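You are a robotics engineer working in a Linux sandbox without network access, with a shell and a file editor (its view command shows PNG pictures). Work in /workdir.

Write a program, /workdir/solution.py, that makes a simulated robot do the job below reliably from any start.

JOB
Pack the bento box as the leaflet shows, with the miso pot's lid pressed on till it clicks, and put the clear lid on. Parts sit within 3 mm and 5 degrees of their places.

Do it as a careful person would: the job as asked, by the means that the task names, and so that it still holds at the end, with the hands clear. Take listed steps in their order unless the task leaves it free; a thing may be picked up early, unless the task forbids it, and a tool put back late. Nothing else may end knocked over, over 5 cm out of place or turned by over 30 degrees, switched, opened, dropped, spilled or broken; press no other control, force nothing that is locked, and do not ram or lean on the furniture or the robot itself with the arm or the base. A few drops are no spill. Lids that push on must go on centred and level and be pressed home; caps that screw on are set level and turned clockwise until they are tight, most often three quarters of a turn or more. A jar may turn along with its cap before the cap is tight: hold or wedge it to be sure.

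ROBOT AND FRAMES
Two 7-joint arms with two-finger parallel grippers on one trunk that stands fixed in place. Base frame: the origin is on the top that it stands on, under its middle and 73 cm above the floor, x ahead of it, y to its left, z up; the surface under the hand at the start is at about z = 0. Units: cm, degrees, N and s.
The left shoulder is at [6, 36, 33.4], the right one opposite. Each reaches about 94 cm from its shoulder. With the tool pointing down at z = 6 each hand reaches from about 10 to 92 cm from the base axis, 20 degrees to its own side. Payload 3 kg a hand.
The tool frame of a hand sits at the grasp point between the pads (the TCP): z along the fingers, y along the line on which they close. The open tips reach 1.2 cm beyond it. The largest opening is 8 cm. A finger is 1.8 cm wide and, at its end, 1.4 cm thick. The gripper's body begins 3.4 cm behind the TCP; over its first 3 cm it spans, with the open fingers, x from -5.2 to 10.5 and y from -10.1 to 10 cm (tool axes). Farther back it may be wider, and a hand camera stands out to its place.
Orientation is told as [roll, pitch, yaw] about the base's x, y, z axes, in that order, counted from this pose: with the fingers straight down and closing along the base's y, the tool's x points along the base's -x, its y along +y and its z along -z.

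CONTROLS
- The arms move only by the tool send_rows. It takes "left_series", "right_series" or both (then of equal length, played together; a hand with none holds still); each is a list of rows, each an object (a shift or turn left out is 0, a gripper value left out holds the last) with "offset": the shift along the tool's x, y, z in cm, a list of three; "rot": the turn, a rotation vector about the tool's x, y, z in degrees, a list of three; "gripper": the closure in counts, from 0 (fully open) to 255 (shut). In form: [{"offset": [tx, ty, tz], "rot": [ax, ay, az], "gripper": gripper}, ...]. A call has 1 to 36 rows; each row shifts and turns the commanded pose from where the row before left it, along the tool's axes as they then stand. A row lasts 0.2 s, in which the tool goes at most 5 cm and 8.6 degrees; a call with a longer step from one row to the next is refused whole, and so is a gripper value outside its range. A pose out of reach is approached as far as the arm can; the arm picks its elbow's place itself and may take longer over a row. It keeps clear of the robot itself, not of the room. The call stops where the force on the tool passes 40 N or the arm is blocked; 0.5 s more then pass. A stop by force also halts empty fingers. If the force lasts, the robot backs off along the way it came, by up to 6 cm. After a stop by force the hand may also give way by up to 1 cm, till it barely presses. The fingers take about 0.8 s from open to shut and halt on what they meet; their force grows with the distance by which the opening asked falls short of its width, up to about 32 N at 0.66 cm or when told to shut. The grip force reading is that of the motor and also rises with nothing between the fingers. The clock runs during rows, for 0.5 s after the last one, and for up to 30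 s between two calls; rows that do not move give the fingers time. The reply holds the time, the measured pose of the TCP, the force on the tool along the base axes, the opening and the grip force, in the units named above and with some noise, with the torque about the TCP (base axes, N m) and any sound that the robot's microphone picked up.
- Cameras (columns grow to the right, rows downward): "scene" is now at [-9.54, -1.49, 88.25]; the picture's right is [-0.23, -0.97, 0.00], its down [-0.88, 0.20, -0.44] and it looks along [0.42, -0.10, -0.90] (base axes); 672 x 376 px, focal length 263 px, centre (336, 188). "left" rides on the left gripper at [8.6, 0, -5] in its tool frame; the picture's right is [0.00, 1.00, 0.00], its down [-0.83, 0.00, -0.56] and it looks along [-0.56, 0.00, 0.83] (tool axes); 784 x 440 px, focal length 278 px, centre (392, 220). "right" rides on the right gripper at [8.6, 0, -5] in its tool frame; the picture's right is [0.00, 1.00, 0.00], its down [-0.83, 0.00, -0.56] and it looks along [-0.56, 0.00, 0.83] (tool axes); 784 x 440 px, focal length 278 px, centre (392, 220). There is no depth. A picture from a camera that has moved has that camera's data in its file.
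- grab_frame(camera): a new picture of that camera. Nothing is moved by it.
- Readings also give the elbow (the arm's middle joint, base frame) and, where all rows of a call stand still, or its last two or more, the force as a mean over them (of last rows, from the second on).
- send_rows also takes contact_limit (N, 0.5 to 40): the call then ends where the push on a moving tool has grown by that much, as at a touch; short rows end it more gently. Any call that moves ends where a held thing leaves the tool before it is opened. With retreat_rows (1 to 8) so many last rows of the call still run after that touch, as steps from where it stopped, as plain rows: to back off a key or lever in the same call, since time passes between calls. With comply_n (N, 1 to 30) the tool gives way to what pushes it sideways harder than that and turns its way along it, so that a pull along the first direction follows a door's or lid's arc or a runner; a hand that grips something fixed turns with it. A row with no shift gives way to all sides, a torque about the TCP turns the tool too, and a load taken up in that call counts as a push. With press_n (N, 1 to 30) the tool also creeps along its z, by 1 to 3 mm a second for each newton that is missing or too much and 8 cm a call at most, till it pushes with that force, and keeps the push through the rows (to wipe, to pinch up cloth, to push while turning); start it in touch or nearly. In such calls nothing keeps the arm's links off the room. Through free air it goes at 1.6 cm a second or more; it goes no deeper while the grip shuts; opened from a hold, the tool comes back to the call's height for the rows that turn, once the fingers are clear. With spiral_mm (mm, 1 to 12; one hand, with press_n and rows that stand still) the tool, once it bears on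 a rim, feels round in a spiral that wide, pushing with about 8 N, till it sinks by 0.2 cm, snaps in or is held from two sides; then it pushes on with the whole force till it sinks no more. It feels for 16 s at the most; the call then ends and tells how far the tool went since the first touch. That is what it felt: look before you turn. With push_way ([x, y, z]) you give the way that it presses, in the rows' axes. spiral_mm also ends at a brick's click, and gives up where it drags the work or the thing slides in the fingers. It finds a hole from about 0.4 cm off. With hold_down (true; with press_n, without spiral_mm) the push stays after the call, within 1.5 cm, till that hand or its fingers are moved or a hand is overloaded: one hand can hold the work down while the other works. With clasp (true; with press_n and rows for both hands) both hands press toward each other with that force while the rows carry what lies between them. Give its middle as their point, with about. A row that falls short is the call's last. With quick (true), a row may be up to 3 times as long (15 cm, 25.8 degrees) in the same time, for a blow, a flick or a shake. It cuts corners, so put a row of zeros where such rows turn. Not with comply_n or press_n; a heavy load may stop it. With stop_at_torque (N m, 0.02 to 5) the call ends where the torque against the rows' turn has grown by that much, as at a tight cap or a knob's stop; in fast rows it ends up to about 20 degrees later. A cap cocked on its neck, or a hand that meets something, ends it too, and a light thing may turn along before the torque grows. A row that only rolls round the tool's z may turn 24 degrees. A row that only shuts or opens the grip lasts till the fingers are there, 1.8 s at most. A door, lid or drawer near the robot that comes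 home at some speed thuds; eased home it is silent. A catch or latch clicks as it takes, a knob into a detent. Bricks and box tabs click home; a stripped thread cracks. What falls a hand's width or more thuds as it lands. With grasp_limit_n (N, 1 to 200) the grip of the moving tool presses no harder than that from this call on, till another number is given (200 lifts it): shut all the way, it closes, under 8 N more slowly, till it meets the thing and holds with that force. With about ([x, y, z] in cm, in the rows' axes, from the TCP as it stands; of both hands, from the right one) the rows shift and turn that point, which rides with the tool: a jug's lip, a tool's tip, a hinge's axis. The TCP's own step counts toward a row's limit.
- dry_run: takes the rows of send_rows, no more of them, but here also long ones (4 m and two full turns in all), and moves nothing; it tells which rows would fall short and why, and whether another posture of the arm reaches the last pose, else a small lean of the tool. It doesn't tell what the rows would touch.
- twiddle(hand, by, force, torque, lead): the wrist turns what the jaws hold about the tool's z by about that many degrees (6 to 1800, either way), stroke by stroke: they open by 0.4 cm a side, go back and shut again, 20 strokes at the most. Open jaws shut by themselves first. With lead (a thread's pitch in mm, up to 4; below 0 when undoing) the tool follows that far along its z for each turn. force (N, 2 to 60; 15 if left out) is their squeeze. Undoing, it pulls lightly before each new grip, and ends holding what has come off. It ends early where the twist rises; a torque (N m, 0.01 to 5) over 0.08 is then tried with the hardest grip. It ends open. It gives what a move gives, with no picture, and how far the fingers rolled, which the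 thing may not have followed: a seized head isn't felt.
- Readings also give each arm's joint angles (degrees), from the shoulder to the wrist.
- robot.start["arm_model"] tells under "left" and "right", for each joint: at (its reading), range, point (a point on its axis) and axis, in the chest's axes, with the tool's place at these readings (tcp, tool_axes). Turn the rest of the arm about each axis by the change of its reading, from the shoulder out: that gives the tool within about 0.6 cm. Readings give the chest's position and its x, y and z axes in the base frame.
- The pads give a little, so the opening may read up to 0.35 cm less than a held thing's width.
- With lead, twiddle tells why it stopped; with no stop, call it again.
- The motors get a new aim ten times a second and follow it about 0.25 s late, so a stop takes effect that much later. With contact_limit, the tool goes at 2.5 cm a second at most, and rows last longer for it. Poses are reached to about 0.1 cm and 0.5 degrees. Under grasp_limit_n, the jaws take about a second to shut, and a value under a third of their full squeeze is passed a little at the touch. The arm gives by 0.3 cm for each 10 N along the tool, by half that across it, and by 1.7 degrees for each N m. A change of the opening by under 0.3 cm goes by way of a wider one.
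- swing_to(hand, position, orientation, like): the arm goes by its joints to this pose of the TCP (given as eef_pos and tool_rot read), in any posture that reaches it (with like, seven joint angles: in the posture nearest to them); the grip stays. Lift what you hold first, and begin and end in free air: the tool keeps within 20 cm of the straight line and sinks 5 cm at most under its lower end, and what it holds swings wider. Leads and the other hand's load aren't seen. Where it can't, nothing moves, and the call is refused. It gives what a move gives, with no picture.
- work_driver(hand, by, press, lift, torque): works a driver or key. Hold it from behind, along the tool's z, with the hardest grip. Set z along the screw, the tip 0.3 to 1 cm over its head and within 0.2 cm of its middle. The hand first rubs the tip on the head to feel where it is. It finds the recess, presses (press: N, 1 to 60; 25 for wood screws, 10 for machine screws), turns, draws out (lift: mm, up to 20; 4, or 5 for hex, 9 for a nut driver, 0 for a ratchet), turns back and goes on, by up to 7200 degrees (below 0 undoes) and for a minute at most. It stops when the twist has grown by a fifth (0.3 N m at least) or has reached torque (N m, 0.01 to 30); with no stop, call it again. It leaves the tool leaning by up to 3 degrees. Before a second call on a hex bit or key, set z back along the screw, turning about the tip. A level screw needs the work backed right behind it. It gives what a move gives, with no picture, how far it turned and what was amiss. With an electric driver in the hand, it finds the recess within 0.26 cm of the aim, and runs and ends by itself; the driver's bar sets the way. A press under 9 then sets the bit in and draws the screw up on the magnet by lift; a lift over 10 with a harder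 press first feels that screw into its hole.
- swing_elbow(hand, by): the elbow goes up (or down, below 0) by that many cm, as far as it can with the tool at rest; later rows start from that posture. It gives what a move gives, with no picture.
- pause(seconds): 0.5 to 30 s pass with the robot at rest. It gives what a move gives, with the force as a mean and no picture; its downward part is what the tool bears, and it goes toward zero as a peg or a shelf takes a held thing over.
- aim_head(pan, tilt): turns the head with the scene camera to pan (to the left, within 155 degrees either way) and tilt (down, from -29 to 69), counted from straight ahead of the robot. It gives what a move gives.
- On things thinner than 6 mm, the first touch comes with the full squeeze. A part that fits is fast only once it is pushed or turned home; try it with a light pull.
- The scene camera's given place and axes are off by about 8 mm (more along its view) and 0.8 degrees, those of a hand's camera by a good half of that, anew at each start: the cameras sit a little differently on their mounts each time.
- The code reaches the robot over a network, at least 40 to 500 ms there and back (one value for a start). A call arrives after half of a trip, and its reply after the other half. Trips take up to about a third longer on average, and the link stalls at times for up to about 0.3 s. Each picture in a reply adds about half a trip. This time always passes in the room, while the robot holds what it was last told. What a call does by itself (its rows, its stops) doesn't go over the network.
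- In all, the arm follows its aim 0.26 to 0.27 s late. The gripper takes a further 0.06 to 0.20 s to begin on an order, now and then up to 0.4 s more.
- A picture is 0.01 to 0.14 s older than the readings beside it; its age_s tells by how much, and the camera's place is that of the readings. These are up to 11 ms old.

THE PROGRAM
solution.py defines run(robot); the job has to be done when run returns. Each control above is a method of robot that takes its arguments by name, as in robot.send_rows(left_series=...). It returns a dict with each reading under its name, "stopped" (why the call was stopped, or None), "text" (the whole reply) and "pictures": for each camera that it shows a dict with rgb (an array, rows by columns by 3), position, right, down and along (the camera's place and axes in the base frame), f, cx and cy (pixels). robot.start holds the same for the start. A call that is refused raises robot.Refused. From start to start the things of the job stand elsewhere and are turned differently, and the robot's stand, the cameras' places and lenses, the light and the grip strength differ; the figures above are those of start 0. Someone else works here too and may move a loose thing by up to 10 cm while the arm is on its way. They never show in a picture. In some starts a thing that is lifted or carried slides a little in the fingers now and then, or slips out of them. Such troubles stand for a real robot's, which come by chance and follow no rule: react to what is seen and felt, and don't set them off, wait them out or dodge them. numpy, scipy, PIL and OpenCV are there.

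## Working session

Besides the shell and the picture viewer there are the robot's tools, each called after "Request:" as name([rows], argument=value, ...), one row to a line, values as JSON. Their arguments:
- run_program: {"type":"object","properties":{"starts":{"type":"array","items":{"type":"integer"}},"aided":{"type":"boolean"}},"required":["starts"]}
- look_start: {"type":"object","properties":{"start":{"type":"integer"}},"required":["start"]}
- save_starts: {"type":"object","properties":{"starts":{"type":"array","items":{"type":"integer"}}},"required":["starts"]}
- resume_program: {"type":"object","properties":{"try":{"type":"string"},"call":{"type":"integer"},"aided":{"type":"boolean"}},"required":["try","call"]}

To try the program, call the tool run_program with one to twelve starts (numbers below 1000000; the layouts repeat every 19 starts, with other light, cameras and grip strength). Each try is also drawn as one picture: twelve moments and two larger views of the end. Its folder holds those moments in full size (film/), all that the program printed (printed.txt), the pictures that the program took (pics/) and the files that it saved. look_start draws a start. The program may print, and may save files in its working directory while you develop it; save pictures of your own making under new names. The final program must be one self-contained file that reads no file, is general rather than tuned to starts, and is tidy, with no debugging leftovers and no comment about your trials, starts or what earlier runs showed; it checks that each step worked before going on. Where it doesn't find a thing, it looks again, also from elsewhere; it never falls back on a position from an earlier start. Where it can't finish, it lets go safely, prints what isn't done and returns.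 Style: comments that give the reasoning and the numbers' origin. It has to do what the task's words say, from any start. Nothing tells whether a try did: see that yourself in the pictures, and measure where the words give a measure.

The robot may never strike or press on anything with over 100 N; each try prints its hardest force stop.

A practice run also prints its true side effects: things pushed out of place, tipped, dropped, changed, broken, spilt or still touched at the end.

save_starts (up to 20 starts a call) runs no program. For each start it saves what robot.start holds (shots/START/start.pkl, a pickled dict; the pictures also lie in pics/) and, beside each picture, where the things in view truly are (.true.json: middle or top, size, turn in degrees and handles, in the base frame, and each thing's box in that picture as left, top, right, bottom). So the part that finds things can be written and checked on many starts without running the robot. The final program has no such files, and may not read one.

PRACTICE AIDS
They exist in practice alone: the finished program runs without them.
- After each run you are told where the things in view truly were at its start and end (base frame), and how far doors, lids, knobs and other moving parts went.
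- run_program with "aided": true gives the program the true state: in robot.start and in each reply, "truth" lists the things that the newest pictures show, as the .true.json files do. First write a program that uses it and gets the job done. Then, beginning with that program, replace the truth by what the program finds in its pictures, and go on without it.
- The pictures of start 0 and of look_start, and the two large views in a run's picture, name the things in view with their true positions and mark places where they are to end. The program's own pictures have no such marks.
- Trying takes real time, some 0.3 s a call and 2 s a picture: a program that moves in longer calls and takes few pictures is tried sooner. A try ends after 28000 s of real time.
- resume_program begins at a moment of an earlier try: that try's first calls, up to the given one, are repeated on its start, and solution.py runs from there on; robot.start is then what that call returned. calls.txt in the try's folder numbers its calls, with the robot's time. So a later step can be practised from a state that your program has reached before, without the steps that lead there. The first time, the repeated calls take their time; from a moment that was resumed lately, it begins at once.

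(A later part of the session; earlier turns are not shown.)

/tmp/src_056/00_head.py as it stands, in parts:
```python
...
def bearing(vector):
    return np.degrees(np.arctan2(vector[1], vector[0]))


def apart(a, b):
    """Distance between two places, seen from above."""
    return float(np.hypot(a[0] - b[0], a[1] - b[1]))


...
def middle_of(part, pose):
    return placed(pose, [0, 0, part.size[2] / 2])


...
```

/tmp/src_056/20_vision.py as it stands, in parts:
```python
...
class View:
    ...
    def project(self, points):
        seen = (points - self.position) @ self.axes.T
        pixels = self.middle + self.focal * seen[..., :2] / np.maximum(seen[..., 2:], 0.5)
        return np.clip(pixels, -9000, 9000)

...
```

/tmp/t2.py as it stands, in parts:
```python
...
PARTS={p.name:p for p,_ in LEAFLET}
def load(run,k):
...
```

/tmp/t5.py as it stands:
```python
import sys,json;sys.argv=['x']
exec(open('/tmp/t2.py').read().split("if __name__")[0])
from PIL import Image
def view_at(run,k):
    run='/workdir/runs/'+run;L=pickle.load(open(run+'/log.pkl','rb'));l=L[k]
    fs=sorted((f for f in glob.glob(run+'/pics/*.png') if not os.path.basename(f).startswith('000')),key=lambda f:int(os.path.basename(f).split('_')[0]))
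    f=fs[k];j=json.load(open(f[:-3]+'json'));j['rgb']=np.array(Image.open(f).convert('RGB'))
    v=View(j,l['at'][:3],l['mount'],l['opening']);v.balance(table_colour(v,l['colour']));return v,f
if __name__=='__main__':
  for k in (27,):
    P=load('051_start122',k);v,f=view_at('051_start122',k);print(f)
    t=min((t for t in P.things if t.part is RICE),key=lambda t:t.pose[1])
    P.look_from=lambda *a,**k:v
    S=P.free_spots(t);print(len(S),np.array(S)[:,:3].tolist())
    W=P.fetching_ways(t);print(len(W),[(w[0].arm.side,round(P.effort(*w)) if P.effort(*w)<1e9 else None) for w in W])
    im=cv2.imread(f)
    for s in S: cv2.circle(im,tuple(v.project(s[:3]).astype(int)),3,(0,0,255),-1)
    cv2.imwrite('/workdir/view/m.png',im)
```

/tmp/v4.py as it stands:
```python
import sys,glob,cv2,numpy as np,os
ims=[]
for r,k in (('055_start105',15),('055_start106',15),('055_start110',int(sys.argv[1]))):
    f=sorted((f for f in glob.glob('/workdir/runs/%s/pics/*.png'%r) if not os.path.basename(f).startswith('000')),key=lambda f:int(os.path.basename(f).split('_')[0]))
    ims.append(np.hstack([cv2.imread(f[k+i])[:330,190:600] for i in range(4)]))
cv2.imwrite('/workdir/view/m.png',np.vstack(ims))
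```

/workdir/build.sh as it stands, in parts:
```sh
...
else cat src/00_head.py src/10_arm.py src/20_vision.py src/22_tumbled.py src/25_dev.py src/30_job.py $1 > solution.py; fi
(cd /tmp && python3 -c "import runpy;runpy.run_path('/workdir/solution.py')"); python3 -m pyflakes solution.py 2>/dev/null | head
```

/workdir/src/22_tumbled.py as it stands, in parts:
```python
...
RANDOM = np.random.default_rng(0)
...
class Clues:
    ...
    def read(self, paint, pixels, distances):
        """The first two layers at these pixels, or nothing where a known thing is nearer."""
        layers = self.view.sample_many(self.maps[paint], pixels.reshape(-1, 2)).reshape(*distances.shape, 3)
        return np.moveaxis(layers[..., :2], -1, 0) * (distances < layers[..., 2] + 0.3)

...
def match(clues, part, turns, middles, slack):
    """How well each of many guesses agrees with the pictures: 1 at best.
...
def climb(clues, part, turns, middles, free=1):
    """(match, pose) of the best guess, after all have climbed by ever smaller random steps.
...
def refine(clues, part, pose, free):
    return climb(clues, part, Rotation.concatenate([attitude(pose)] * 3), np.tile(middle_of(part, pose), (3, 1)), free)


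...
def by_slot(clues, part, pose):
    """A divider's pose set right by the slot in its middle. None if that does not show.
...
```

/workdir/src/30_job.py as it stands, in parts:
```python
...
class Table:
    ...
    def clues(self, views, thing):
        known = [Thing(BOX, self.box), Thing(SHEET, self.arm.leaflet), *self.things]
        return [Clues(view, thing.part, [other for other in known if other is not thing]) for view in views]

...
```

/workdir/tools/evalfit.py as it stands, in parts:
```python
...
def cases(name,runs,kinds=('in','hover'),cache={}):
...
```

```bash
cd /workdir && cat > tools/check.py <<'EOF'
import sys,numpy as np
# lines: start: box x y yaw | rice x y yaw *3 | omelette x y yaw *2 | sushi x y yaw *2 | tomato x y | meat x y | green x y | orange x y | pot x y | lid x y yaw
P=dict(rice=[(-2.4,4.5),(-6,4.5),(-9.6,4.5)],om=[(-3.7,-4.5),(-8.3,-4.5)],su=[(6,-4.5),(2.4,-4.5)],tom=[(3.3,4.5)],meat=[(8.7,4.5)],gr=[(3.3,4.5)],ora=[(8.7,4.5)],pot=[(9.6,-4.5)],lid=[(0,0)])
for line in sys.stdin:
    if not line.strip(): continue
    n,rest=line.split(':');G=[np.array(g.split(),float) for g in rest.split('|')]
    best=None
    for dy in np.linspace(-.5,.5,11):
        b=G[0].copy();b[2]+=dy;c,s=np.cos(np.radians(b[2])),np.sin(np.radians(b[2]));out=[]
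        for (k,pl),g in zip(P.items(),G[1:]):
            g=g.reshape(len(pl),-1)
            for v in g:
                if np.isnan(v[0]): continue
                d=v[:2]-b[:2];r=np.array([c*d[0]+s*d[1],c*d[1]-s*d[0]])
                out.append((k,min(np.hypot(*(r-p)) for p in pl),abs(v[2]-b[2]) if len(v)>2 else 0))
        q=sum(o[1]**2 for o in out)
        if best is None or q<best[0]: best=(q,out)
    out=best[1];print(n,[(o[0],round(o[1],2)) for o in sorted(out,key=lambda o:-o[1])[:3]],'turn %.1f'%max(o[2] for o in out))
EOF
python3 tools/check.py <<'EOF'
146: 25.3 -4.7 -83|29.7 -1.7 -82 29.1 1.7 -82 28.7 5.5 -82|20.5 -1.6 -82 20.0 3.0 -82|21.7 -11.4 -82 21.2 -7.6 -83|30.2 -7.3|30.9 -12.6|30.3 -7.4|30.9 -12.7|22.1 -14.9|25.3 -4.7 -83
147: 25.8 -3.9 -82|29.9 -0.9 -82 29.4 2.7 -82 29.0 6.3 -82|20.9 -1.0 -82 20.3 3.8 -83|22.2 -10.4 -83 21.7 -6.9 -81|30.7 -6.7|31.3 -11.8|30.7 -6.7|31.3 -11.9|22.6 -14.1|25.7 -4.0 -82
148: 31.2 -0.9 -92|35.9 1.4 -91 36.0 5.0 -91 36.0 8.6 -91|26.9 2.9 -92 27.0 7.6 -92|26.6 -6.7 -92 26.7 -3.1 -92|nan nan|35.6 -9.7|35.6 -4.3|35.5 -9.7|26.6 -10.3|31.2 -0.8 -91
149: 30.3 -3.7 -85|34.6 -0.9 -85 34.3 2.6 -85 33.9 6.3 -85|25.5 -0.4 -84 25.2 4.1 -85|26.4 -10.0 -85 26.1 -6.4 -85|35.2 -6.5|35.5 -12.0|35.2 -6.6|35.6 -12.0|26.8 -13.7|30.3 -3.8 -85
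150: 30.4 -14.4 -91|35.0 -12.1 -91 35.0 -8.5 -91 35.0 -4.8 -91|26.0 -10.7 -91 26.0 -6.0 -91|25.9 -20.3 -90 26.0 -16.9 -88|34.8 -17.6|34.8 -23.1|34.8 -17.7|35.0 -23.2|25.9 -24.0|30.4 -14.3 -91
151: 28.2 -5.2 -86|32.5 -2.4 -86 32.3 1.2 -86 32.0 4.7 -86|23.5 -1.8 -86 23.2 2.8 -86|24.3 -11.5 -87 23.9 -7.8 -85|32.9 -8.1|33.3 -13.4|32.9 -8.1|33.3 -13.5|24.5 -15.1|28.2 -5.2 -86
152: 30.4 -9.3 -88|34.9 -6.8 -86 34.7 -3.1 -87 34.6 0.6 -88|25.8 -5.8 -88 25.7 -1.1 -88|26.2 -15.5 -88 26.0 -11.8 -89|34.9 -12.4|35.3 -17.9|35.0 -12.4|35.3 -17.9|26.4 -19.2|30.4 -9.4 -88
153: 28.6 -4.3 -86|32.8 -1.6 -85 32.6 1.9 -86 32.4 5.5 -86|23.9 -0.9 -86 23.5 3.6 -86|24.6 -10.7 -85 24.3 -7.1 -88|33.2 -7.3|33.6 -12.8|33.2 -7.3|33.6 -12.7|24.8 -14.3|28.6 -4.4 -86
154: 31.4 -5.4 -87|35.8 -2.8 -87 35.6 0.8 -87 35.4 4.4 -87|26.7 -2.0 -87 26.5 2.8 -87|27.3 -11.6 -87 26.9 -8.1 -87|36.0 -8.3|36.3 -14.0|36.0 -8.3|36.3 -13.9|27.4 -15.2|31.4 -5.3 -87
155: 31.0 -3.8 -86|35.4 -1.1 -86 35.1 2.6 -86 34.7 6.3 -86|26.4 -0.4 -86 26.1 4.2 -86|27.1 -10.0 -85 26.8 -6.4 -86|35.9 -6.7|36.1 -12.0|35.7 -6.8|36.0 -12.1|nan nan|31.0 -3.8 -86
156: 30.6 -4.9 -92|35.2 -2.7 -92 35.4 0.9 -92 35.5 4.6 -92|26.2 -1.1 -92 26.4 3.6 -92|25.9 -10.8 -94 26.0 -7.1 -92|34.8 -8.2|34.8 -13.7|34.9 -8.3|34.7 -13.7|25.7 -14.4|30.6 -5.0 -92
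158: 30.2 -2.6 -86|34.6 0.2 -86 34.3 3.7 -86 34.1 7.3 -87|25.5 0.9 -86 25.2 5.5 -86|26.0 -8.8 -87 25.8 -5.3 -85|34.9 -5.5|35.2 -10.9|34.9 -5.5|35.3 -11.0|26.4 -12.4|30.2 -2.6 -86
EOF
cp solution.py /tmp/solution_safe_056.py; head -30 runs/056_start150/calls.txt | cut -c1-200; for r in runs/056_*; do echo $r $(grep -ci "left the tool" $r/calls.txt) $(grep -ci "click\|snap" $r/calls.txt) $(grep -ci "thud" $r/calls.txt) $(grep -ci "leant" $r/calls.txt); done; ls runs/056_start150/film
```

```text
146 [('rice', np.float64(0.25)), ('om', np.float64(0.22)), ('su', np.float64(0.2))] turn 0.7
147 [('om', np.float64(0.18)), ('meat', np.float64(0.17)), ('lid', np.float64(0.14))] turn 1.4
148 [('pot', np.float64(0.17)), ('rice', np.float64(0.15)), ('rice', np.float64(0.14))] turn 0.5
149 [('om', np.float64(0.15)), ('tom', np.float64(0.14)), ('gr', np.float64(0.12))] turn 0.8
150 [('ora', np.float64(0.19)), ('su', np.float64(0.18)), ('tom', np.float64(0.16))] turn 2.5
151 [('meat', np.float64(0.14)), ('su', np.float64(0.14)), ('su', np.float64(0.13))] turn 1.3
152 [('pot', np.float64(0.19)), ('rice', np.float64(0.15)), ('om', np.float64(0.14))] turn 1.8
153 [('meat', np.float64(0.15)), ('su', np.float64(0.14)), ('rice', np.float64(0.13))] turn 1.9
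154 [('tom', np.float64(0.18)), ('gr', np.float64(0.18)), ('su', np.float64(0.15))] turn 0.1
155 [('rice', np.float64(0.23)), ('su', np.float64(0.19)), ('tom', np.float64(0.19))] turn 0.9
156 [('tom', np.float64(0.24)), ('lid', np.float64(0.1)), ('gr', np.float64(0.1))] turn 1.9
158 [('rice', np.float64(0.13)), ('su', np.float64(0.12)), ('om', np.float64(0.11))] turn 1.3
1 1.8 s swing_to
2 3.1 s send_rows
3 5.5 s send_rows
4 5.7 s grab_frame
5 8.0 s send_rows
6 8.1 s grab_frame
7 10.9 s send_rows
8 11.1 s grab_frame
9 13.0 s send_rows
10 13.2 s grab_frame
11 17.0 s send_rows
12 17.1 s grab_frame
13 20.9 s send_rows
14 21.1 s grab_frame
15 24.1 s send_rows
16 24.2 s grab_frame
17 29.2 s send_rows
18 29.4 s grab_frame
19 31.5 s send_rows
20 31.6 s grab_frame
21 34.2 s send_rows
22 34.4 s grab_frame
23 38.2 s send_rows
24 38.4 s grab_frame
25 52.6 s send_rows
26 52.8 s grab_frame
27 55.4 s send_rows
28 55.5 s grab_frame
29 59.4 s send_rows
30 59.6 s grab_frame
runs/056_start146 0 0 0 0
runs/056_start147 0 0 0 0
runs/056_start148 0 0 0 0
runs/056_start149 0 0 0 0
runs/056_start150 0 0 0 0
runs/056_start151 0 0 0 0
runs/056_start152 0 0 0 0
runs/056_start153 0 0 0 0
runs/056_start154 0 0 0 0
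runs/056_start155 0 0 0 0
runs/056_start156 0 0 0 0
runs/056_start158 0 0 0 0
00_0s.png
01_59s.png
02_116s.png
03_194s.png
04_303s.png
05_470s.png
06_641s.png
07_831s.png
08_1026s.png
09_1269s.png
10_1563s.png
11_1901s.png
```

View /workdir/runs/056_start150/film.png

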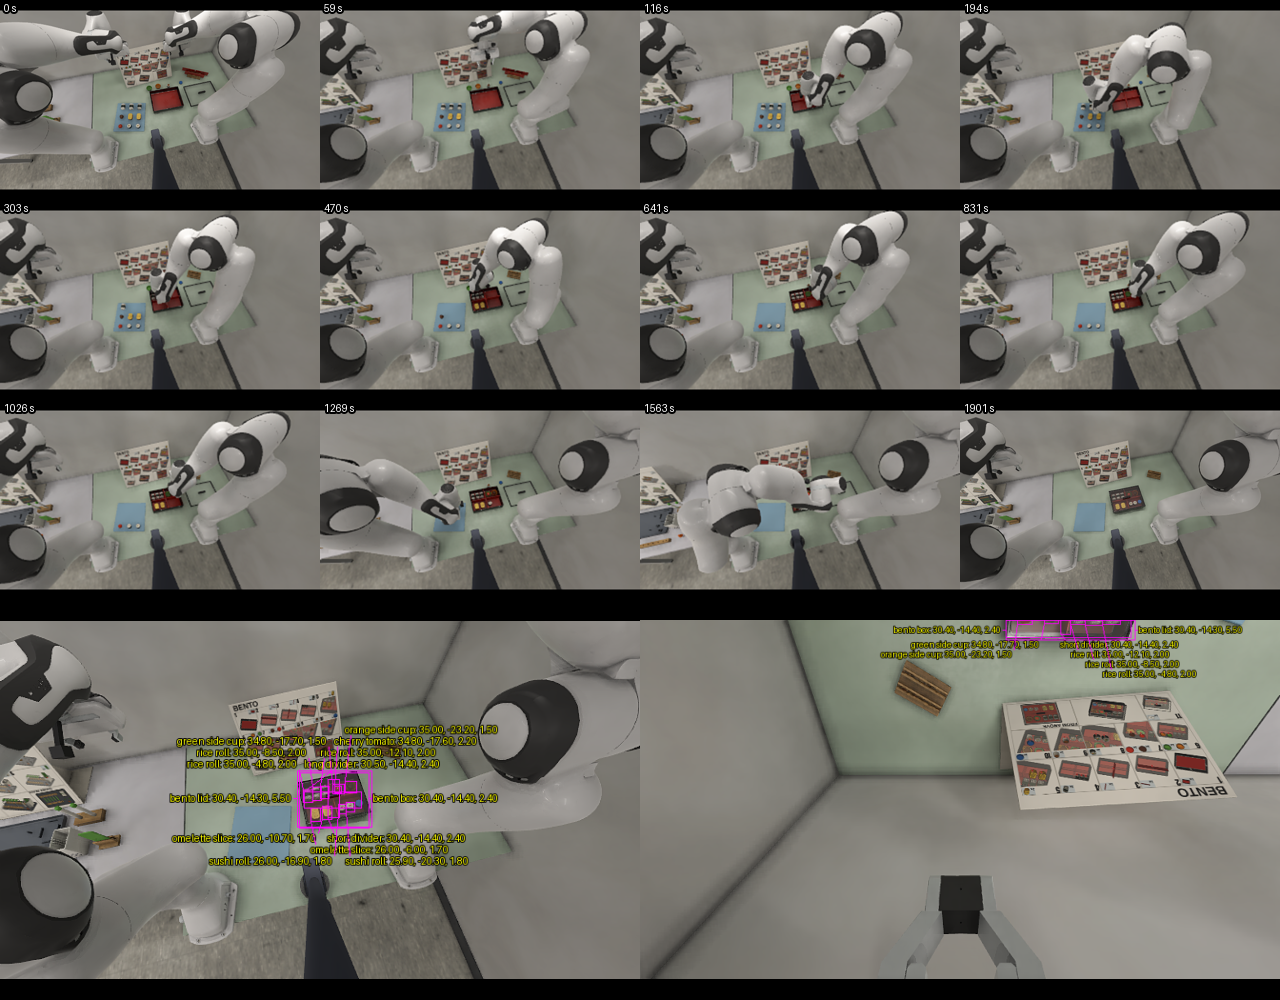

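```bash
cd /workdir && cat > /tmp/bd.sh <<'EOF'
#!/bin/bash
cd /workdir; cat src/00_head.py src/10_arm.py src/20_vision.py src/22_tumbled.py src/25_dev.py src/30_job.py > /tmp/dev.py; python3 -m pyflakes /tmp/dev.py | head
EOF
chmod +x /tmp/bd.sh; /tmp/bd.sh; sed -i "s#/workdir/solution.py#/tmp/dev.py#" /tmp/t2.py
for r in 105 106 110; do echo == $r; grep -n "INJECT\|examine\|search\|LIES\|FIND\|look_round" runs/055_start$r/notes.txt | cut -c1-190 | awk '/look_round/{c++; if(c%4!=1) next} {print}' | head -24; done
```

```text
== 105
38:   INJECT long divider [31.64  1.05  9.38 97.2   0.   -0.2 ]
41:   FIND long divider
44:   [pic 15 call 42 t 81 look_round]
50:   examine long divider 0.29 [24.08 -6.97  0.05] [98.26  0.01 89.98] tilt 90 true [31.2, 2.5, 4.9] yaw -83 tilt 13
53:   search 0.45 [21.47  5.55  2.76] true [31.2, 2.5, 4.9] yaw -83 tilt 13
54:   [pic 20 call 56 t 109 look_round]
60:   examine long divider 0.19 [27.74 23.36  1.97] [ 100.69    1.34 -174.  ] tilt 174 true [31.2, 2.5, 4.9] yaw -83 tilt 13
63:   search 0.45 [21.37  6.65  1.64] true [31.2, 2.5, 4.9] yaw -83 tilt 13
64:   [pic 25 call 68 t 134 look_round]
70:   examine long divider 0.23 [27.83 27.01  1.91] [-81.96  -4.6   -0.1 ] tilt 5 true [31.2, 2.5, 4.9] yaw -83 tilt 13
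73:   search 0.20 [32.01 -7.74  3.81] true [31.2, 2.5, 4.9] yaw -83 tilt 13
76:   search 0.48 [31.84 -6.35  2.15] true [31.2, 2.5, 4.9] yaw -83 tilt 13
77:   [pic 31 call 80 t 163 look_round]
82:   examine long divider 0.35 [35.41  6.24  0.07] [-82.67   0.02  89.59] tilt 90 true [31.2, 2.5, 4.9] yaw -83 tilt 13
86:   search 0.33 [ 25.88 -12.81   3.24] true [31.2, 2.5, 4.9] yaw -83 tilt 13
89:   search 0.41 [30.15  2.7   3.08] true [31.2, 2.5, 4.9] yaw -83 tilt 13
90:   [pic 37 call 93 t 191 look_round]
96:   examine long divider 0.25 [28.43 30.39  1.82] [94.82  0.42  4.15] tilt 4 true [31.2, 2.5, 4.9] yaw -83 tilt 13
100:   search 0.30 [30.02 20.62  2.86] true [31.2, 2.5, 4.9] yaw -83 tilt 13
104:   search 0.20 [ 36.86 -10.64   4.95] true [31.2, 2.5, 4.9] yaw -83 tilt 13
107:   search 0.47 [36.7  -0.98  2.02] true [31.2, 2.5, 4.9] yaw -83 tilt 13
108:   [pic 44 call 109 t 226 look_round]
114:   examine long divider 0.48 [31.16  2.51  4.85] [-82.68 -12.78  -1.42] tilt 13 true [31.2, 2.5, 4.9] yaw -83 tilt 13
115:   [pic 48 call 117 t 242 look_round]
== 106
38:   INJECT long divider [ 36.09 -13.25   9.56  82.6    0.1    0.1 ]
41:   FIND long divider
44:   [pic 15 call 42 t 92 look_round]
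50:   examine long divider 0.37 [ 19.25 -14.46   0.89] [82.49  0.09 67.37] tilt 67 true [35.9, -13.2, 1.9] yaw -100 tilt 0
51:   [pic 19 call 50 t 109 look_round]
57:   examine long divider 0.27 [ 34.18 -15.05   0.35] [ -8.22   0.55 -81.25] tilt 81 true [35.9, -13.2, 1.9] yaw -100 tilt 0
61:   search 0.24 [22.41 12.57  1.42] true [35.9, -13.2, 1.9] yaw -100 tilt 0
64:   search 0.44 [20.35 -3.5   2.14] true [35.9, -13.2, 1.9] yaw -100 tilt 0
65:   [pic 25 call 62 t 137 look_round]
71:   examine long divider 0.32 [35.98 12.42  0.47] [ -97.3    -0.01 -102.91] tilt 103 true [35.9, -13.2, 1.9] yaw -100 tilt 0
74:   search 0.54 [ 35.3  -14.8    2.17] true [35.9, -13.2, 1.9] yaw -100 tilt 0
75:   [pic 30 call 72 t 160 look_round]
81:   examine long divider 0.25 [ 33.45 -25.66   1.8 ] [  80.38    0.18 -171.55] tilt 172 true [35.9, -13.2, 1.9] yaw -100 tilt 0
84:   search 0.44 [19.49 -2.7   1.77] true [35.9, -13.2, 1.9] yaw -100 tilt 0
85:   [pic 35 call 82 t 185 look_round]
91:   examine long divider 0.33 [36.06 12.45  0.43] [ 82.51  -0.   101.51] tilt 102 true [35.9, -13.2, 1.9] yaw -100 tilt 0
94:   search 0.50 [36.44 -9.64  3.14] true [35.9, -13.2, 1.9] yaw -100 tilt 0
95:   [pic 40 call 93 t 210 look_round]
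101:   examine long divider 0.26 [ 33.12 -25.72   1.74] [  80.36   -0.05 -161.42] tilt 161 true [35.9, -13.2, 1.9] yaw -100 tilt 0
104:   search 0.28 [22.27  6.2   4.  ] true [35.9, -13.2, 1.9] yaw -100 tilt 0
107:   search 0.59 [ 35.65 -11.94   2.34] true [35.9, -13.2, 1.9] yaw -100 tilt 0
108:   [pic 46 call 105 t 239 look_round]
114:   examine long divider 0.36 [ 25.6  -14.43   1.86] [171.56  -0.89  34.78] tilt 35 true [35.9, -13.2, 1.9] yaw -100 tilt 0
115:   [pic 50 call 113 t 257 look_round]
== 110
44:   INJECT long divider [ 36.86 -10.9    9.43  90.3   -0.1   -0.1 ]
47:   FIND long divider
55:   [pic 22 call 57 t 97 look_round]
61:   examine long divider 0.59 [36.23 -7.88  3.74] [ 95.96  14.55 -85.4 ] tilt 86 true [36.2, -7.9, 3.8] yaw -84 tilt 88
62:   LIES [ 38.12  -7.72   3.59  95.96  14.55 -85.4 ] tilt 86
104:   INJECT short divider [ 33.45  -5.7    9.39 167.2    0.2   -0.1 ]
107:   FIND short divider
114:   [pic 45 call 154 t 256 look_round]
120:   examine short divider 0.26 [39.34 -8.2   6.41] [-22.16  -9.48  98.2 ] tilt 98 true [31.1, -4.8, 4.5] yaw -23 tilt 85
123:   search 0.46 [23.95  4.03  1.84] true [31.1, -4.8, 4.5] yaw -23 tilt 85
124:   [pic 50 call 164 t 276 look_round]
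130:   examine short divider 0.44 [23.76 -4.26  1.79] [-92.08  -0.71 156.42] tilt 156 true [31.1, -4.8, 4.5] yaw -23 tilt 85
131:   [pic 54 call 178 t 310 look_round]
python3.13: No module named pyflakes
```

```bash
cd /workdir && sed -i 's/; python3 -m pyflakes.*//' /tmp/bd.sh && python3 /tmp/v4.py 45
```

```text
(no output)
```

View /workdir/view/m.png

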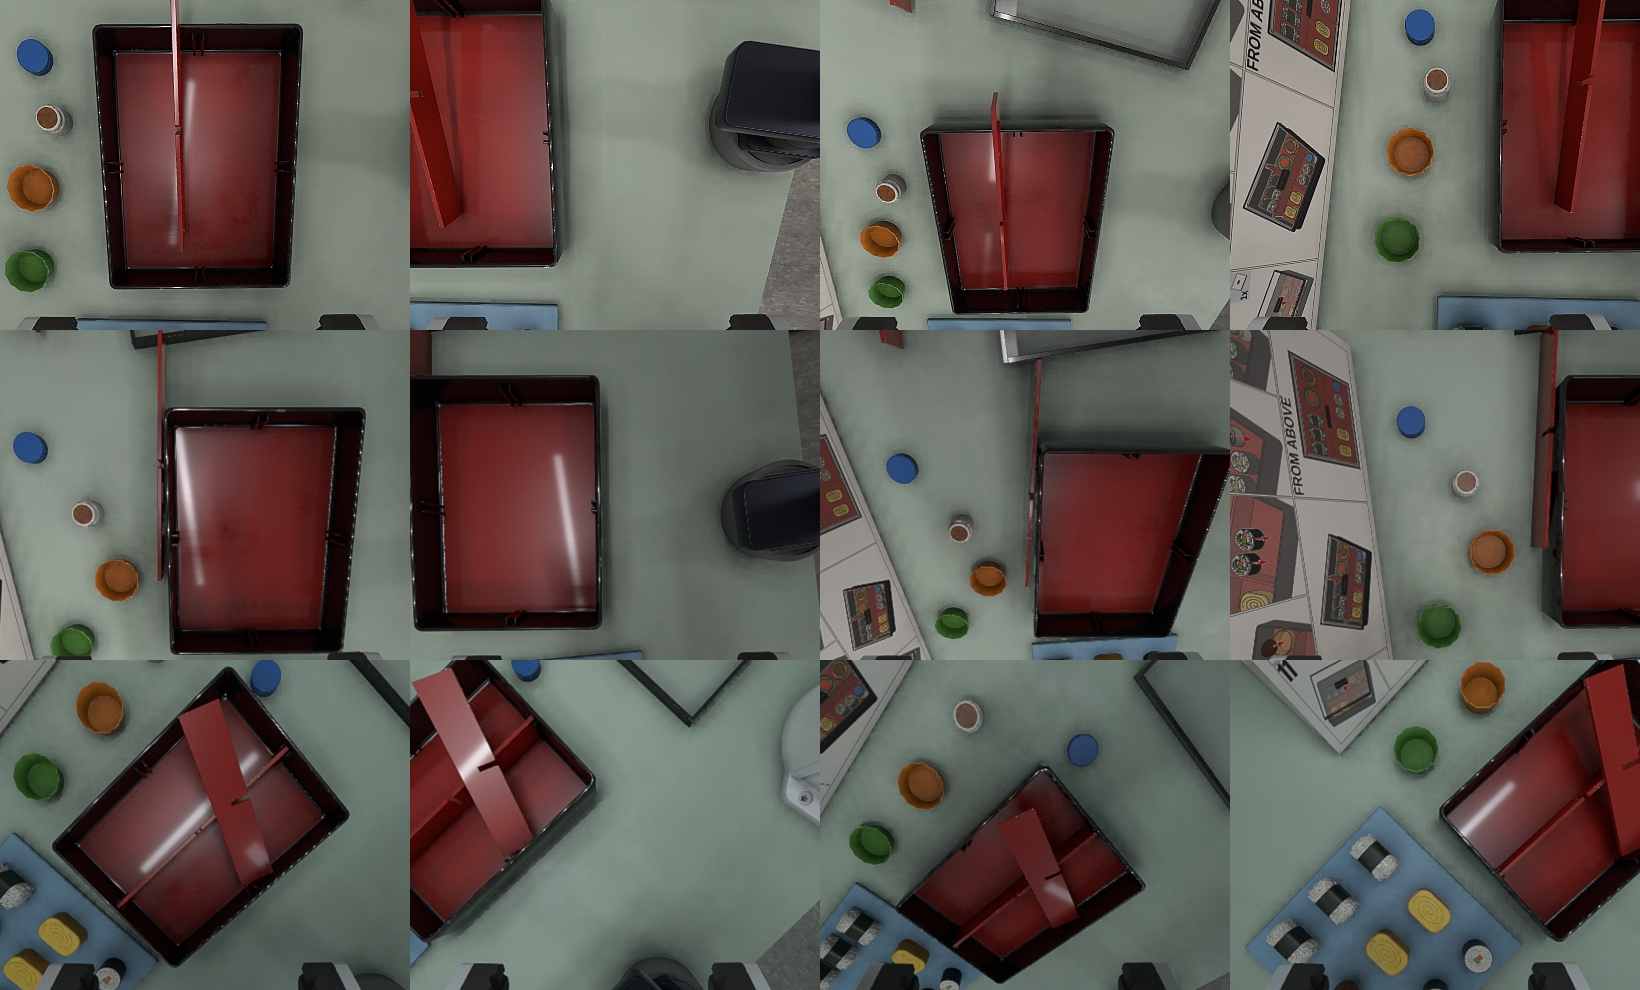

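```bash
cd /workdir && cat > /tmp/cases.py <<'EOF'
import re,glob,pickle,numpy as np,os
C=[]
for d in sorted(glob.glob('/workdir/runs/0[45]*')):
    if not os.path.exists(d+'/notes.txt') or not os.path.isdir(d+'/pics') or int(os.path.basename(d)[:3])<40: continue
    pics=[];first=False;L=None;seen=[]
    for l in open(d+'/notes.txt'):
        m=re.match(r'\s+\[pic (\d+) .* look_round\]',l)
        if m: pics.append(int(m[1]))
        if 'FIND' in l: first=True
        m=re.match(r'\s+examine (\w+ divider) ([\d.-]+) \[(.*?)\] .* true \[(.*?)\] yaw (-?\d+) tilt (\d+)',l)
        if m and len(pics)>=4 and first:
            t=np.array(m[4].split(','),float);g=np.array(m[3].split(),float)
            if not any(np.linalg.norm(t-s)<2.5 for s in seen):
                seen.append(t);C.append(dict(run=os.path.basename(d),pics=pics[-4:],name=m[1],score=float(m[2]),err=np.linalg.norm(g-t),true=t,yaw=int(m[5]),tilt=int(m[6])))
        if 'examine' in l: first=False
pickle.dump(C,open('/tmp/cases.pkl','wb'))
for k,c in enumerate(C): print(k,c['run'],c['pics'][0],c['name'][:5],c['score'],'%.1f'%c['err'],c['true'],c['yaw'],c['tilt'])
EOF
python3 /tmp/cases.py; free -m
```

```text
0 040_start23 19 short 0.26 19.2 [ 42.7 -23.2   1.9] -31 0
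1 041_start21 19 short 0.97 0.1 [ 44.8 -23.1   0.8] -129 108
2 041_start34 19 long  0.6 0.1 [35.3 -6.   3.5] -90 90
3 041_start35 19 short 0.83 0.1 [ 47.9 -33.7   2.4] -94 90
4 041_start36 25 short 0.64 0.2 [ 40.9 -28.2   0.2] -165 90
5 042_start21 19 short 0.94 0.1 [ 41.8 -21.3   1.4] -109 90
6 042_start21 38 short 0.87 0.2 [ 45.1 -19.4   1.2] -109 98
7 042_start21 49 short 0.95 0.1 [ 44.2 -25.2   0.8] 53 75
8 042_start21 81 short 0.85 0.1 [ 45.5 -22.1   0.2] 53 90
9 042_start34 16 long  0.36 19.9 [36.5 -8.2  5.6] -90 16
10 042_start35 19 short 0.87 0.2 [ 47.8 -33.4   2.4] -86 90
11 042_start36 25 short 0.79 0.3 [ 42.5 -29.1   1.1] -148 97
12 042_start37 15 long  0.32 8.9 [33.7 -8.5  5. ] -88 13
13 049_start122 20 short 0.78 0.1 [ 41.2 -22.    0.2] -38 90
14 049_start129 15 long  0.71 0.2 [ 40.4 -18.7   3.4] -83 90
15 049_start129 46 short 0.88 0.1 [ 45.  -22.6   0.8] -56 93
16 050_start129 15 long  0.78 0.1 [ 43.8 -17.4   0.2] -92 90
17 050_start129 36 short 0.79 0.1 [ 44.9 -22.    0.2] -58 90
18 054_start135 15 long  0.91 0.2 [ 44.4 -23.5   1.2] -118 80
19 054_start135 37 long  0.79 0.1 [ 45.3 -19.9   0.2] -121 90
20 054_start135 61 long  0.78 0.1 [ 46.  -15.5   0.2] -120 90
21 055_start100 16 long  0.36 22.3 [ 36.4 -13.6   1.9] -92 0
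22 055_start100 37 short 0.62 0.1 [29.7 -5.9  4.7] -16 90
23 055_start101 15 long  0.69 0.2 [ 47.1 -25.9   0.8] -104 84
24 055_start102 20 long  0.5 0.1 [31.2 -5.8  4.7] -89 12
25 055_start102 32 short 0.73 0.1 [ 40.1 -24.1   0.2] -45 90
26 055_start103 15 long  0.97 0.2 [ 42.7 -27.9   1. ] -96 66
27 055_start103 45 short 0.32 1.2 [ 39.3 -14.8   2.7] -143 5
28 055_start104 20 long  0.78 0.1 [ 42.2 -14.3   0.2] -100 90
29 055_start104 41 short 0.64 0.3 [34.5 -9.3  4.9] -21 89
30 055_start105 15 long  0.29 12.8 [31.2  2.5  4.9] -83 13
31 055_start106 15 long  0.37 16.7 [ 35.9 -13.2   1.9] -100 0
32 055_start106 158 short 0.24 19.3 [26.8 -7.6  2.4] -98 0
33 055_start107 15 long  0.54 0.1 [ 38.4 -16.3   5. ] -89 90
34 055_start107 34 short 0.83 0.1 [ 45.1 -25.6   0.2] -123 90
35 055_start108 15 long  0.38 25.2 [28.9 -7.   3.2] -84 90
36 055_start108 50 short 0.8 0.2 [ 44.4 -23.2   1. ] -111 91
37 055_start108 56 short 0.78 0.2 [ 41.5 -21.8   1. ] -111 91
38 055_start109 15 long  0.28 0.1 [ 37.8 -15.5   1.9] -86 0
39 055_start109 31 short 0.82 0.1 [ 39.1 -10.5   4.2] -148 84
40 055_start110 22 long  0.59 0.1 [36.2 -7.9  3.8] -84 88
41 055_start110 45 short 0.26 9.1 [31.1 -4.8  4.5] -23 85
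42 055_start135 15 long  0.77 0.2 [ 41.5 -23.3   1.4] -106 90
43 055_start135 28 long  0.81 0.1 [ 43.2 -20.8   1.3] -106 90
44 055_start135 49 short 0.13 1.3 [ 34.8 -13.    5. ] -154 90
               total        used        free      shared  buff/cache   available
Mem:            3984         400        3453          13         395        3584
Swap:              0           0           0
```

```bash
cd /workdir && cat > /tmp/b0.py <<'EOF'
import sys;ARGS=sys.argv[1:]
exec(open('/tmp/t5.py').read().split("if __name__=='__main__':\n  for")[0])
C=pickle.load(open('/tmp/cases.pkl','rb'))
def case(k):
    c=C[k];L=pickle.load(open('/workdir/runs/'+c['run']+'/log.pkl','rb'))
    P=load(c['run'],c['pics'][-1]);part=PARTS[c['name']];t=[t for t in P.things if t.part is part][0]
    views=[view_at(c['run'],p)[0] for p in c['pics']]
    return c,P,t,part,views,P.clues(views,t)
EOF
cat > /tmp/b1.py <<'EOF'
exec(open('/tmp/b0.py').read())
O={}
for k in range(int(ARGS[0]),len(C),2):
    try: c,P,t,part,views,clues=case(k)
    except Exception as e: print(k,'skip',repr(e));continue
    n=3000;ang=np.c_[c['yaw']+RANDOM.normal(0,2,n),RANDOM.normal(0,9,n),RANDOM.choice([-1,1],n)*c['tilt']+RANDOM.normal(0,6,n)]
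    if c['tilt']<30: ang[:,2]=RANDOM.normal(0,4,n)
    t0=time.time();s,p=climb(clues,part,Rotation.from_euler('ZYX',ang,degrees=True),c['true']+RANDOM.normal(0,.12,(n,3)))
    sl=by_slot(clues,part,p);e=np.linalg.norm(middle_of(part,p)-c['true'])
    O[k]=p;print(k,c['name'][:5],'was %.2f'%c['score'],'oracle %.2f err %.2f'%(s,e),'slot',sl is not None,'near-true %.1f'%apart(t.middle,c['true']),p[3:].round(0),c['tilt'],'%.1fs'%(time.time()-t0),flush=True)
pickle.dump(O,open('/tmp/oracle%s.pkl'%ARGS[0],'wb'))
EOF
export OMP_NUM_THREADS=1 OPENBLAS_NUM_THREADS=1; (python3 /tmp/b1.py 0 > /tmp/o0.txt 2>&1 & python3 /tmp/b1.py 1 > /tmp/o1.txt 2>&1; wait); cat /tmp/o0.txt /tmp/o1.txt | sort -n | cut -c1-150
```

```text
0 short was 0.26 oracle 0.65 err 0.32 slot True near-true 7.7 [-31.   0.  -9.] 0 3.1s
1 short was 0.97 oracle 0.97 err 0.09 slot True near-true 9.5 [-129.    0. -109.] 108 3.1s
2 long  was 0.60 oracle 0.60 err 0.20 slot True near-true 1.8 [-90. -14.  90.] 90 3.8s
3 short was 0.83 oracle 0.83 err 0.13 slot True near-true 6.4 [-94.   0.  88.] 90 3.1s
4 short was 0.64 oracle 0.64 err 0.19 slot True near-true 2.7 [-166.    0.   90.] 90 2.7s
5 short was 0.94 oracle 0.94 err 0.13 slot True near-true 5.9 [-109.   -2.   89.] 90 3.1s
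6 short was 0.87 oracle 0.89 err 0.17 slot True near-true 2.1 [-109.   -4.   80.] 98 4.1s
7 short was 0.95 oracle 0.95 err 0.13 slot True near-true 6.0 [53.  1. 80.] 75 3.1s
8 short was 0.85 oracle 0.85 err 0.12 slot True near-true 1.4 [ 53.  -0. -92.] 90 2.9s
9 long  was 0.36 oracle 0.52 err 0.13 slot True near-true 3.5 [-90. -16.  -2.] 16 3.8s
10 short was 0.87 oracle 0.87 err 0.15 slot True near-true 6.0 [-86.  -0.  87.] 90 3.9s
11 short was 0.79 oracle 0.80 err 0.25 slot True near-true 5.3 [-148.   -4.   93.] 97 3.5s
12 long  was 0.32 oracle 0.51 err 0.12 slot True near-true 4.0 [-88. -12.   1.] 13 4.1s
13 short was 0.78 oracle 0.78 err 0.11 slot True near-true 9.1 [-38.   0. -86.] 90 3.2s
14 long  was 0.71 oracle 0.74 err 0.14 slot True near-true 8.5 [-83.  16. -91.] 90 4.4s
15 short was 0.88 oracle 0.88 err 0.14 slot True near-true 5.4 [-56.   3.  89.] 93 4.3s
16 long  was 0.78 oracle 0.78 err 0.08 slot True near-true 9.3 [-92.  -0.  86.] 90 3.4s
17 short was 0.79 oracle 0.80 err 0.15 slot True near-true 5.1 [-58.   0.  91.] 90 3.1s
18 long  was 0.91 oracle 0.91 err 0.18 slot True near-true 3.0 [-118.   -3.   78.] 80 3.6s
19 long  was 0.79 oracle 0.80 err 0.11 slot True near-true 0.6 [-120.    0.  -93.] 90 3.4s
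20 long  was 0.78 oracle 0.78 err 0.13 slot True near-true 1.2 [-121.    0.   88.] 90 3.4s
21 long  was 0.36 oracle 0.55 err 0.88 slot True near-true 5.7 [-92.   1. -23.] 0 3.4s
22 short was 0.62 oracle 0.62 err 0.07 slot True near-true 2.8 [-16.  -3. -86.] 90 2.9s
23 long  was 0.69 oracle 0.69 err 0.15 slot True near-true 5.4 [-104.   -2.  -88.] 84 3.5s
24 long  was 0.50 oracle 0.54 err 0.97 slot True near-true 2.9 [-90. -11.  -1.] 12 3.5s
25 short was 0.73 oracle 0.74 err 0.10 slot True near-true 5.4 [-45.   0. -89.] 90 2.8s
26 long  was 0.97 oracle 0.97 err 0.15 slot True near-true 3.4 [-96.   0.  64.] 66 3.5s
27 short was 0.32 oracle 0.57 err 0.59 slot True near-true 6.1 [-143.    5.   12.] 5 2.8s
28 long  was 0.78 oracle 0.78 err 0.16 slot True near-true 7.4 [-100.    0.  -93.] 90 4.0s
29 short was 0.64 oracle 0.64 err 0.22 slot True near-true 3.9 [-21.  -3.  95.] 89 3.0s
30 long  was 0.29 oracle 0.50 err 0.91 slot True near-true 3.9 [-82. -12.   4.] 13 3.7s
31 long  was 0.37 oracle 0.50 err 0.54 slot True near-true 5.5 [-100.    0.   -3.] 0 3.8s
32 short was 0.24 oracle 0.36 err 1.75 slot False near-true 33.5 [-98.   1. -40.] 0 2.9s
33 long  was 0.54 oracle 0.56 err 0.08 slot True near-true 4.7 [-89.   0.  89.] 90 3.6s
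34 short was 0.83 oracle 0.83 err 0.09 slot True near-true 6.9 [-123.    0.   85.] 90 2.9s
35 long  was 0.38 oracle 0.53 err 0.12 slot True near-true 4.1 [-84. -12. -93.] 90 3.3s
36 short was 0.80 oracle 0.80 err 0.24 slot True near-true 5.0 [-111.   -4.  -93.] 91 2.7s
37 short was 0.78 oracle 0.78 err 0.22 slot True near-true 1.7 [-111.   -5.  -91.] 91 3.0s
38 long  was 0.28 oracle 0.54 err 0.49 slot True near-true 4.7 [-86.  -0.   6.] 0 3.6s
39 short was 0.82 oracle 0.82 err 0.16 slot True near-true 8.4 [-149.  -13.   82.] 84 2.8s
40 long  was 0.59 oracle 0.60 err 0.13 slot True near-true 2.9 [-84. -15. -94.] 88 3.5s
41 short was 0.26 oracle 0.58 err 0.09 slot True near-true 4.0 [-23. -14.  94.] 85 3.0s
42 long  was 0.77 oracle 0.78 err 0.20 slot True near-true 3.0 [-106.   -1.   91.] 90 3.5s
43 long  was 0.81 oracle 0.82 err 0.10 slot True near-true 1.5 [-106.    0.   88.] 90 3.6s
44 short was 0.13 oracle 0.68 err 0.05 slot True near-true 3.1 [-154.   -0.  -89.] 90 2.9s
```

```bash
cd /workdir && cat > /tmp/new1.py <<'EOF'
def edge_share(clues, spots, paint='edge'):
    return np.mean([clue.read(paint, clue.view.project(spots), np.linalg.norm(spots-clue.view.position,axis=-1))[0] for clue in clues], axis=0)

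def divider_guesses(clues, part, near, radius, roll):
    length,_,height=part.size
    spots = near[:2] + RANDOM.uniform(-1, 1, (200000, 2)) * (radius + length / 2)
    spots = np.c_[spots, RANDOM.uniform(0.2, 9, len(spots))]
    seen = edge_share(clues,spots) ** 4 + 1e-9
    a,b = RANDOM.choice(spots, (2,150000), p=seen / seen.sum())
    d=b-a;n=np.linalg.norm(d,axis=1)
    ok=(n>0.45*length)&(n<length)&(abs(d[:,2])<0.4*n)&(np.hypot(*((a+b)/2-near)[:,:2].T)<radius+2)
    a,b,d,n=a[ok],b[ok],d[ok],n[ok]
    s=edge_share(clues,np.linspace(a,b,12)).mean(0)
    k=np.repeat(np.argsort(-s)[:400],20)
    a,b,d,n=a[k],b[k],d[k],n[k]
    ang=np.c_[bearing(d.T),-np.degrees(np.arcsin(d[:,2]/n)),roll*RANDOM.choice([-1,1],len(k))+RANDOM.normal(0,8,len(k))]
    turns=Rotation.from_euler('ZYX',ang,degrees=True)
    mid=(a+b)/2+turns.apply(np.c_[RANDOM.uniform(-.5,.5,len(k))*(length-n),0*n,0*n-height/2])
    ok=mid[:,2]>0
    return turns[ok],mid[ok]

def slot_check(clues,part,score,pose):
    slotted = by_slot(clues, part, pose)
    if slotted is not None:
        score, pose = refine(clues, part, slotted, [0, 1, 1, 1, 1, 1])
        slotted = by_slot(clues, part, pose)
    return (score,slotted) if slotted is not None else (0.65*score,pose)

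def search(clues,part,near,radius):
    R=[slot_check(clues,part,*climb(clues,part,*divider_guesses(clues,part,near,radius,roll))) for roll in (0,90)]
    return max(R,key=lambda r:r[0]),R
EOF
cat > /tmp/b2.py <<'EOF'
exec(open('/tmp/b0.py').read());exec(open(ARGS[1]).read())
HARD=[0,9,12,21,27,30,31,35,38,41,44,24,33,40]
K=HARD if len(ARGS)<3 else [k for k in range(len(C)) if k not in HARD+[32]] if ARGS[2]=='easy' else [int(x) for x in ARGS[2].split(',')]
for k in K[int(ARGS[0])::2]:
    c,P,t,part,views,clues=case(k)
    t0=time.time();(s,p),Rs=search(clues,part,t.middle,12);e=np.linalg.norm(middle_of(part,p)-c['true'])
    print(k,c['name'][:5],'%.2f err %.2f'%(s,e),p[3:].round(0),c['tilt'],'|',['%.2f/%.1f'%(s,np.linalg.norm(middle_of(part,p)-c['true'])) for s,p in Rs],'%.0fs'%(time.time()-t0),flush=True)
EOF
cat > /tmp/rb.sh <<'EOF'
export OMP_NUM_THREADS=1 OPENBLAS_NUM_THREADS=1; (python3 /tmp/b2.py 0 $@ > /tmp/o0.txt 2>&1 & python3 /tmp/b2.py 1 $@ > /tmp/o1.txt 2>&1; wait); cat /tmp/o0.txt /tmp/o1.txt | sort -n | cut -c1-150; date
EOF
bash /tmp/rb.sh /tmp/new1.py
```

```text
0 short 0.65 err 0.32 [149.   0.  10.] 0 | ['0.65/0.3', '0.24/18.3'] 7s
9 long  0.50 err 0.13 [-90. -15.  -3.] 16 | ['0.50/0.1', '0.37/19.9'] 10s
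12 long  0.32 err 8.95 [-86.   2.  89.] 13 | ['0.13/12.0', '0.32/8.9'] 10s
21 long  0.37 err 18.33 [83.  0. 62.] 0 | ['0.36/18.2', '0.37/18.3'] 9s
24 long  0.30 err 20.99 [-94.   0. -90.] 12 | ['0.23/20.9', '0.30/21.0'] 10s
27 short 0.54 err 0.57 [ 37.  -5. -12.] 5 | ['0.54/0.6', '0.20/17.0'] 7s
30 long  0.35 err 7.43 [-82.  -0.  88.] 13 | ['0.24/21.2', '0.35/7.4'] 9s
31 long  0.37 err 16.77 [82. -0. 67.] 0 | ['0.25/37.5', '0.37/16.8'] 10s
33 long  0.55 err 0.18 [ 91.  -0. -89.] 90 | ['0.38/2.2', '0.55/0.2'] 10s
35 long  0.53 err 0.12 [ 96.  12. -87.] 90 | ['0.53/0.1', '0.53/0.1'] 10s
38 long  0.30 err 18.07 [-82.  -0. -68.] 0 | ['0.30/18.1', '0.29/18.1'] 10s
40 long  0.60 err 0.08 [-84. -15.  85.] 88 | ['0.24/39.3', '0.60/0.1'] 10s
41 short 0.18 err 7.49 [-24. -10. -99.] 85 | ['0.12/12.0', '0.18/7.5'] 8s
44 short 0.20 err 3.98 [ 25.   0. -12.] 90 | ['0.20/4.0', '0.13/0.3'] 8s
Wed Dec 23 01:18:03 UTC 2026
```

```bash
cd /workdir && cat > /tmp/b3.py <<'EOF'
exec(open('/tmp/b0.py').read())
rows=[]
for k in map(int,ARGS):
    c,P,t,part,views,clues=case(k);row=[]
    for cl in clues:
        im=np.clip(cl.view.rgb*150,0,255)[...,::-1]*0.6;im[...,1]+=150*cl.maps['edge'][...,0];im[...,0]+=150*(1-cl.maps['any'][...,1])
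        row.append(im.clip(0,255).astype(np.uint8)[:340,150:640])
    rows.append(np.hstack(row))
cv2.imwrite('/workdir/view/m.png',np.vstack(rows))
EOF
python3 /tmp/b3.py 30 31 41 44
```

```text
(no output)
```

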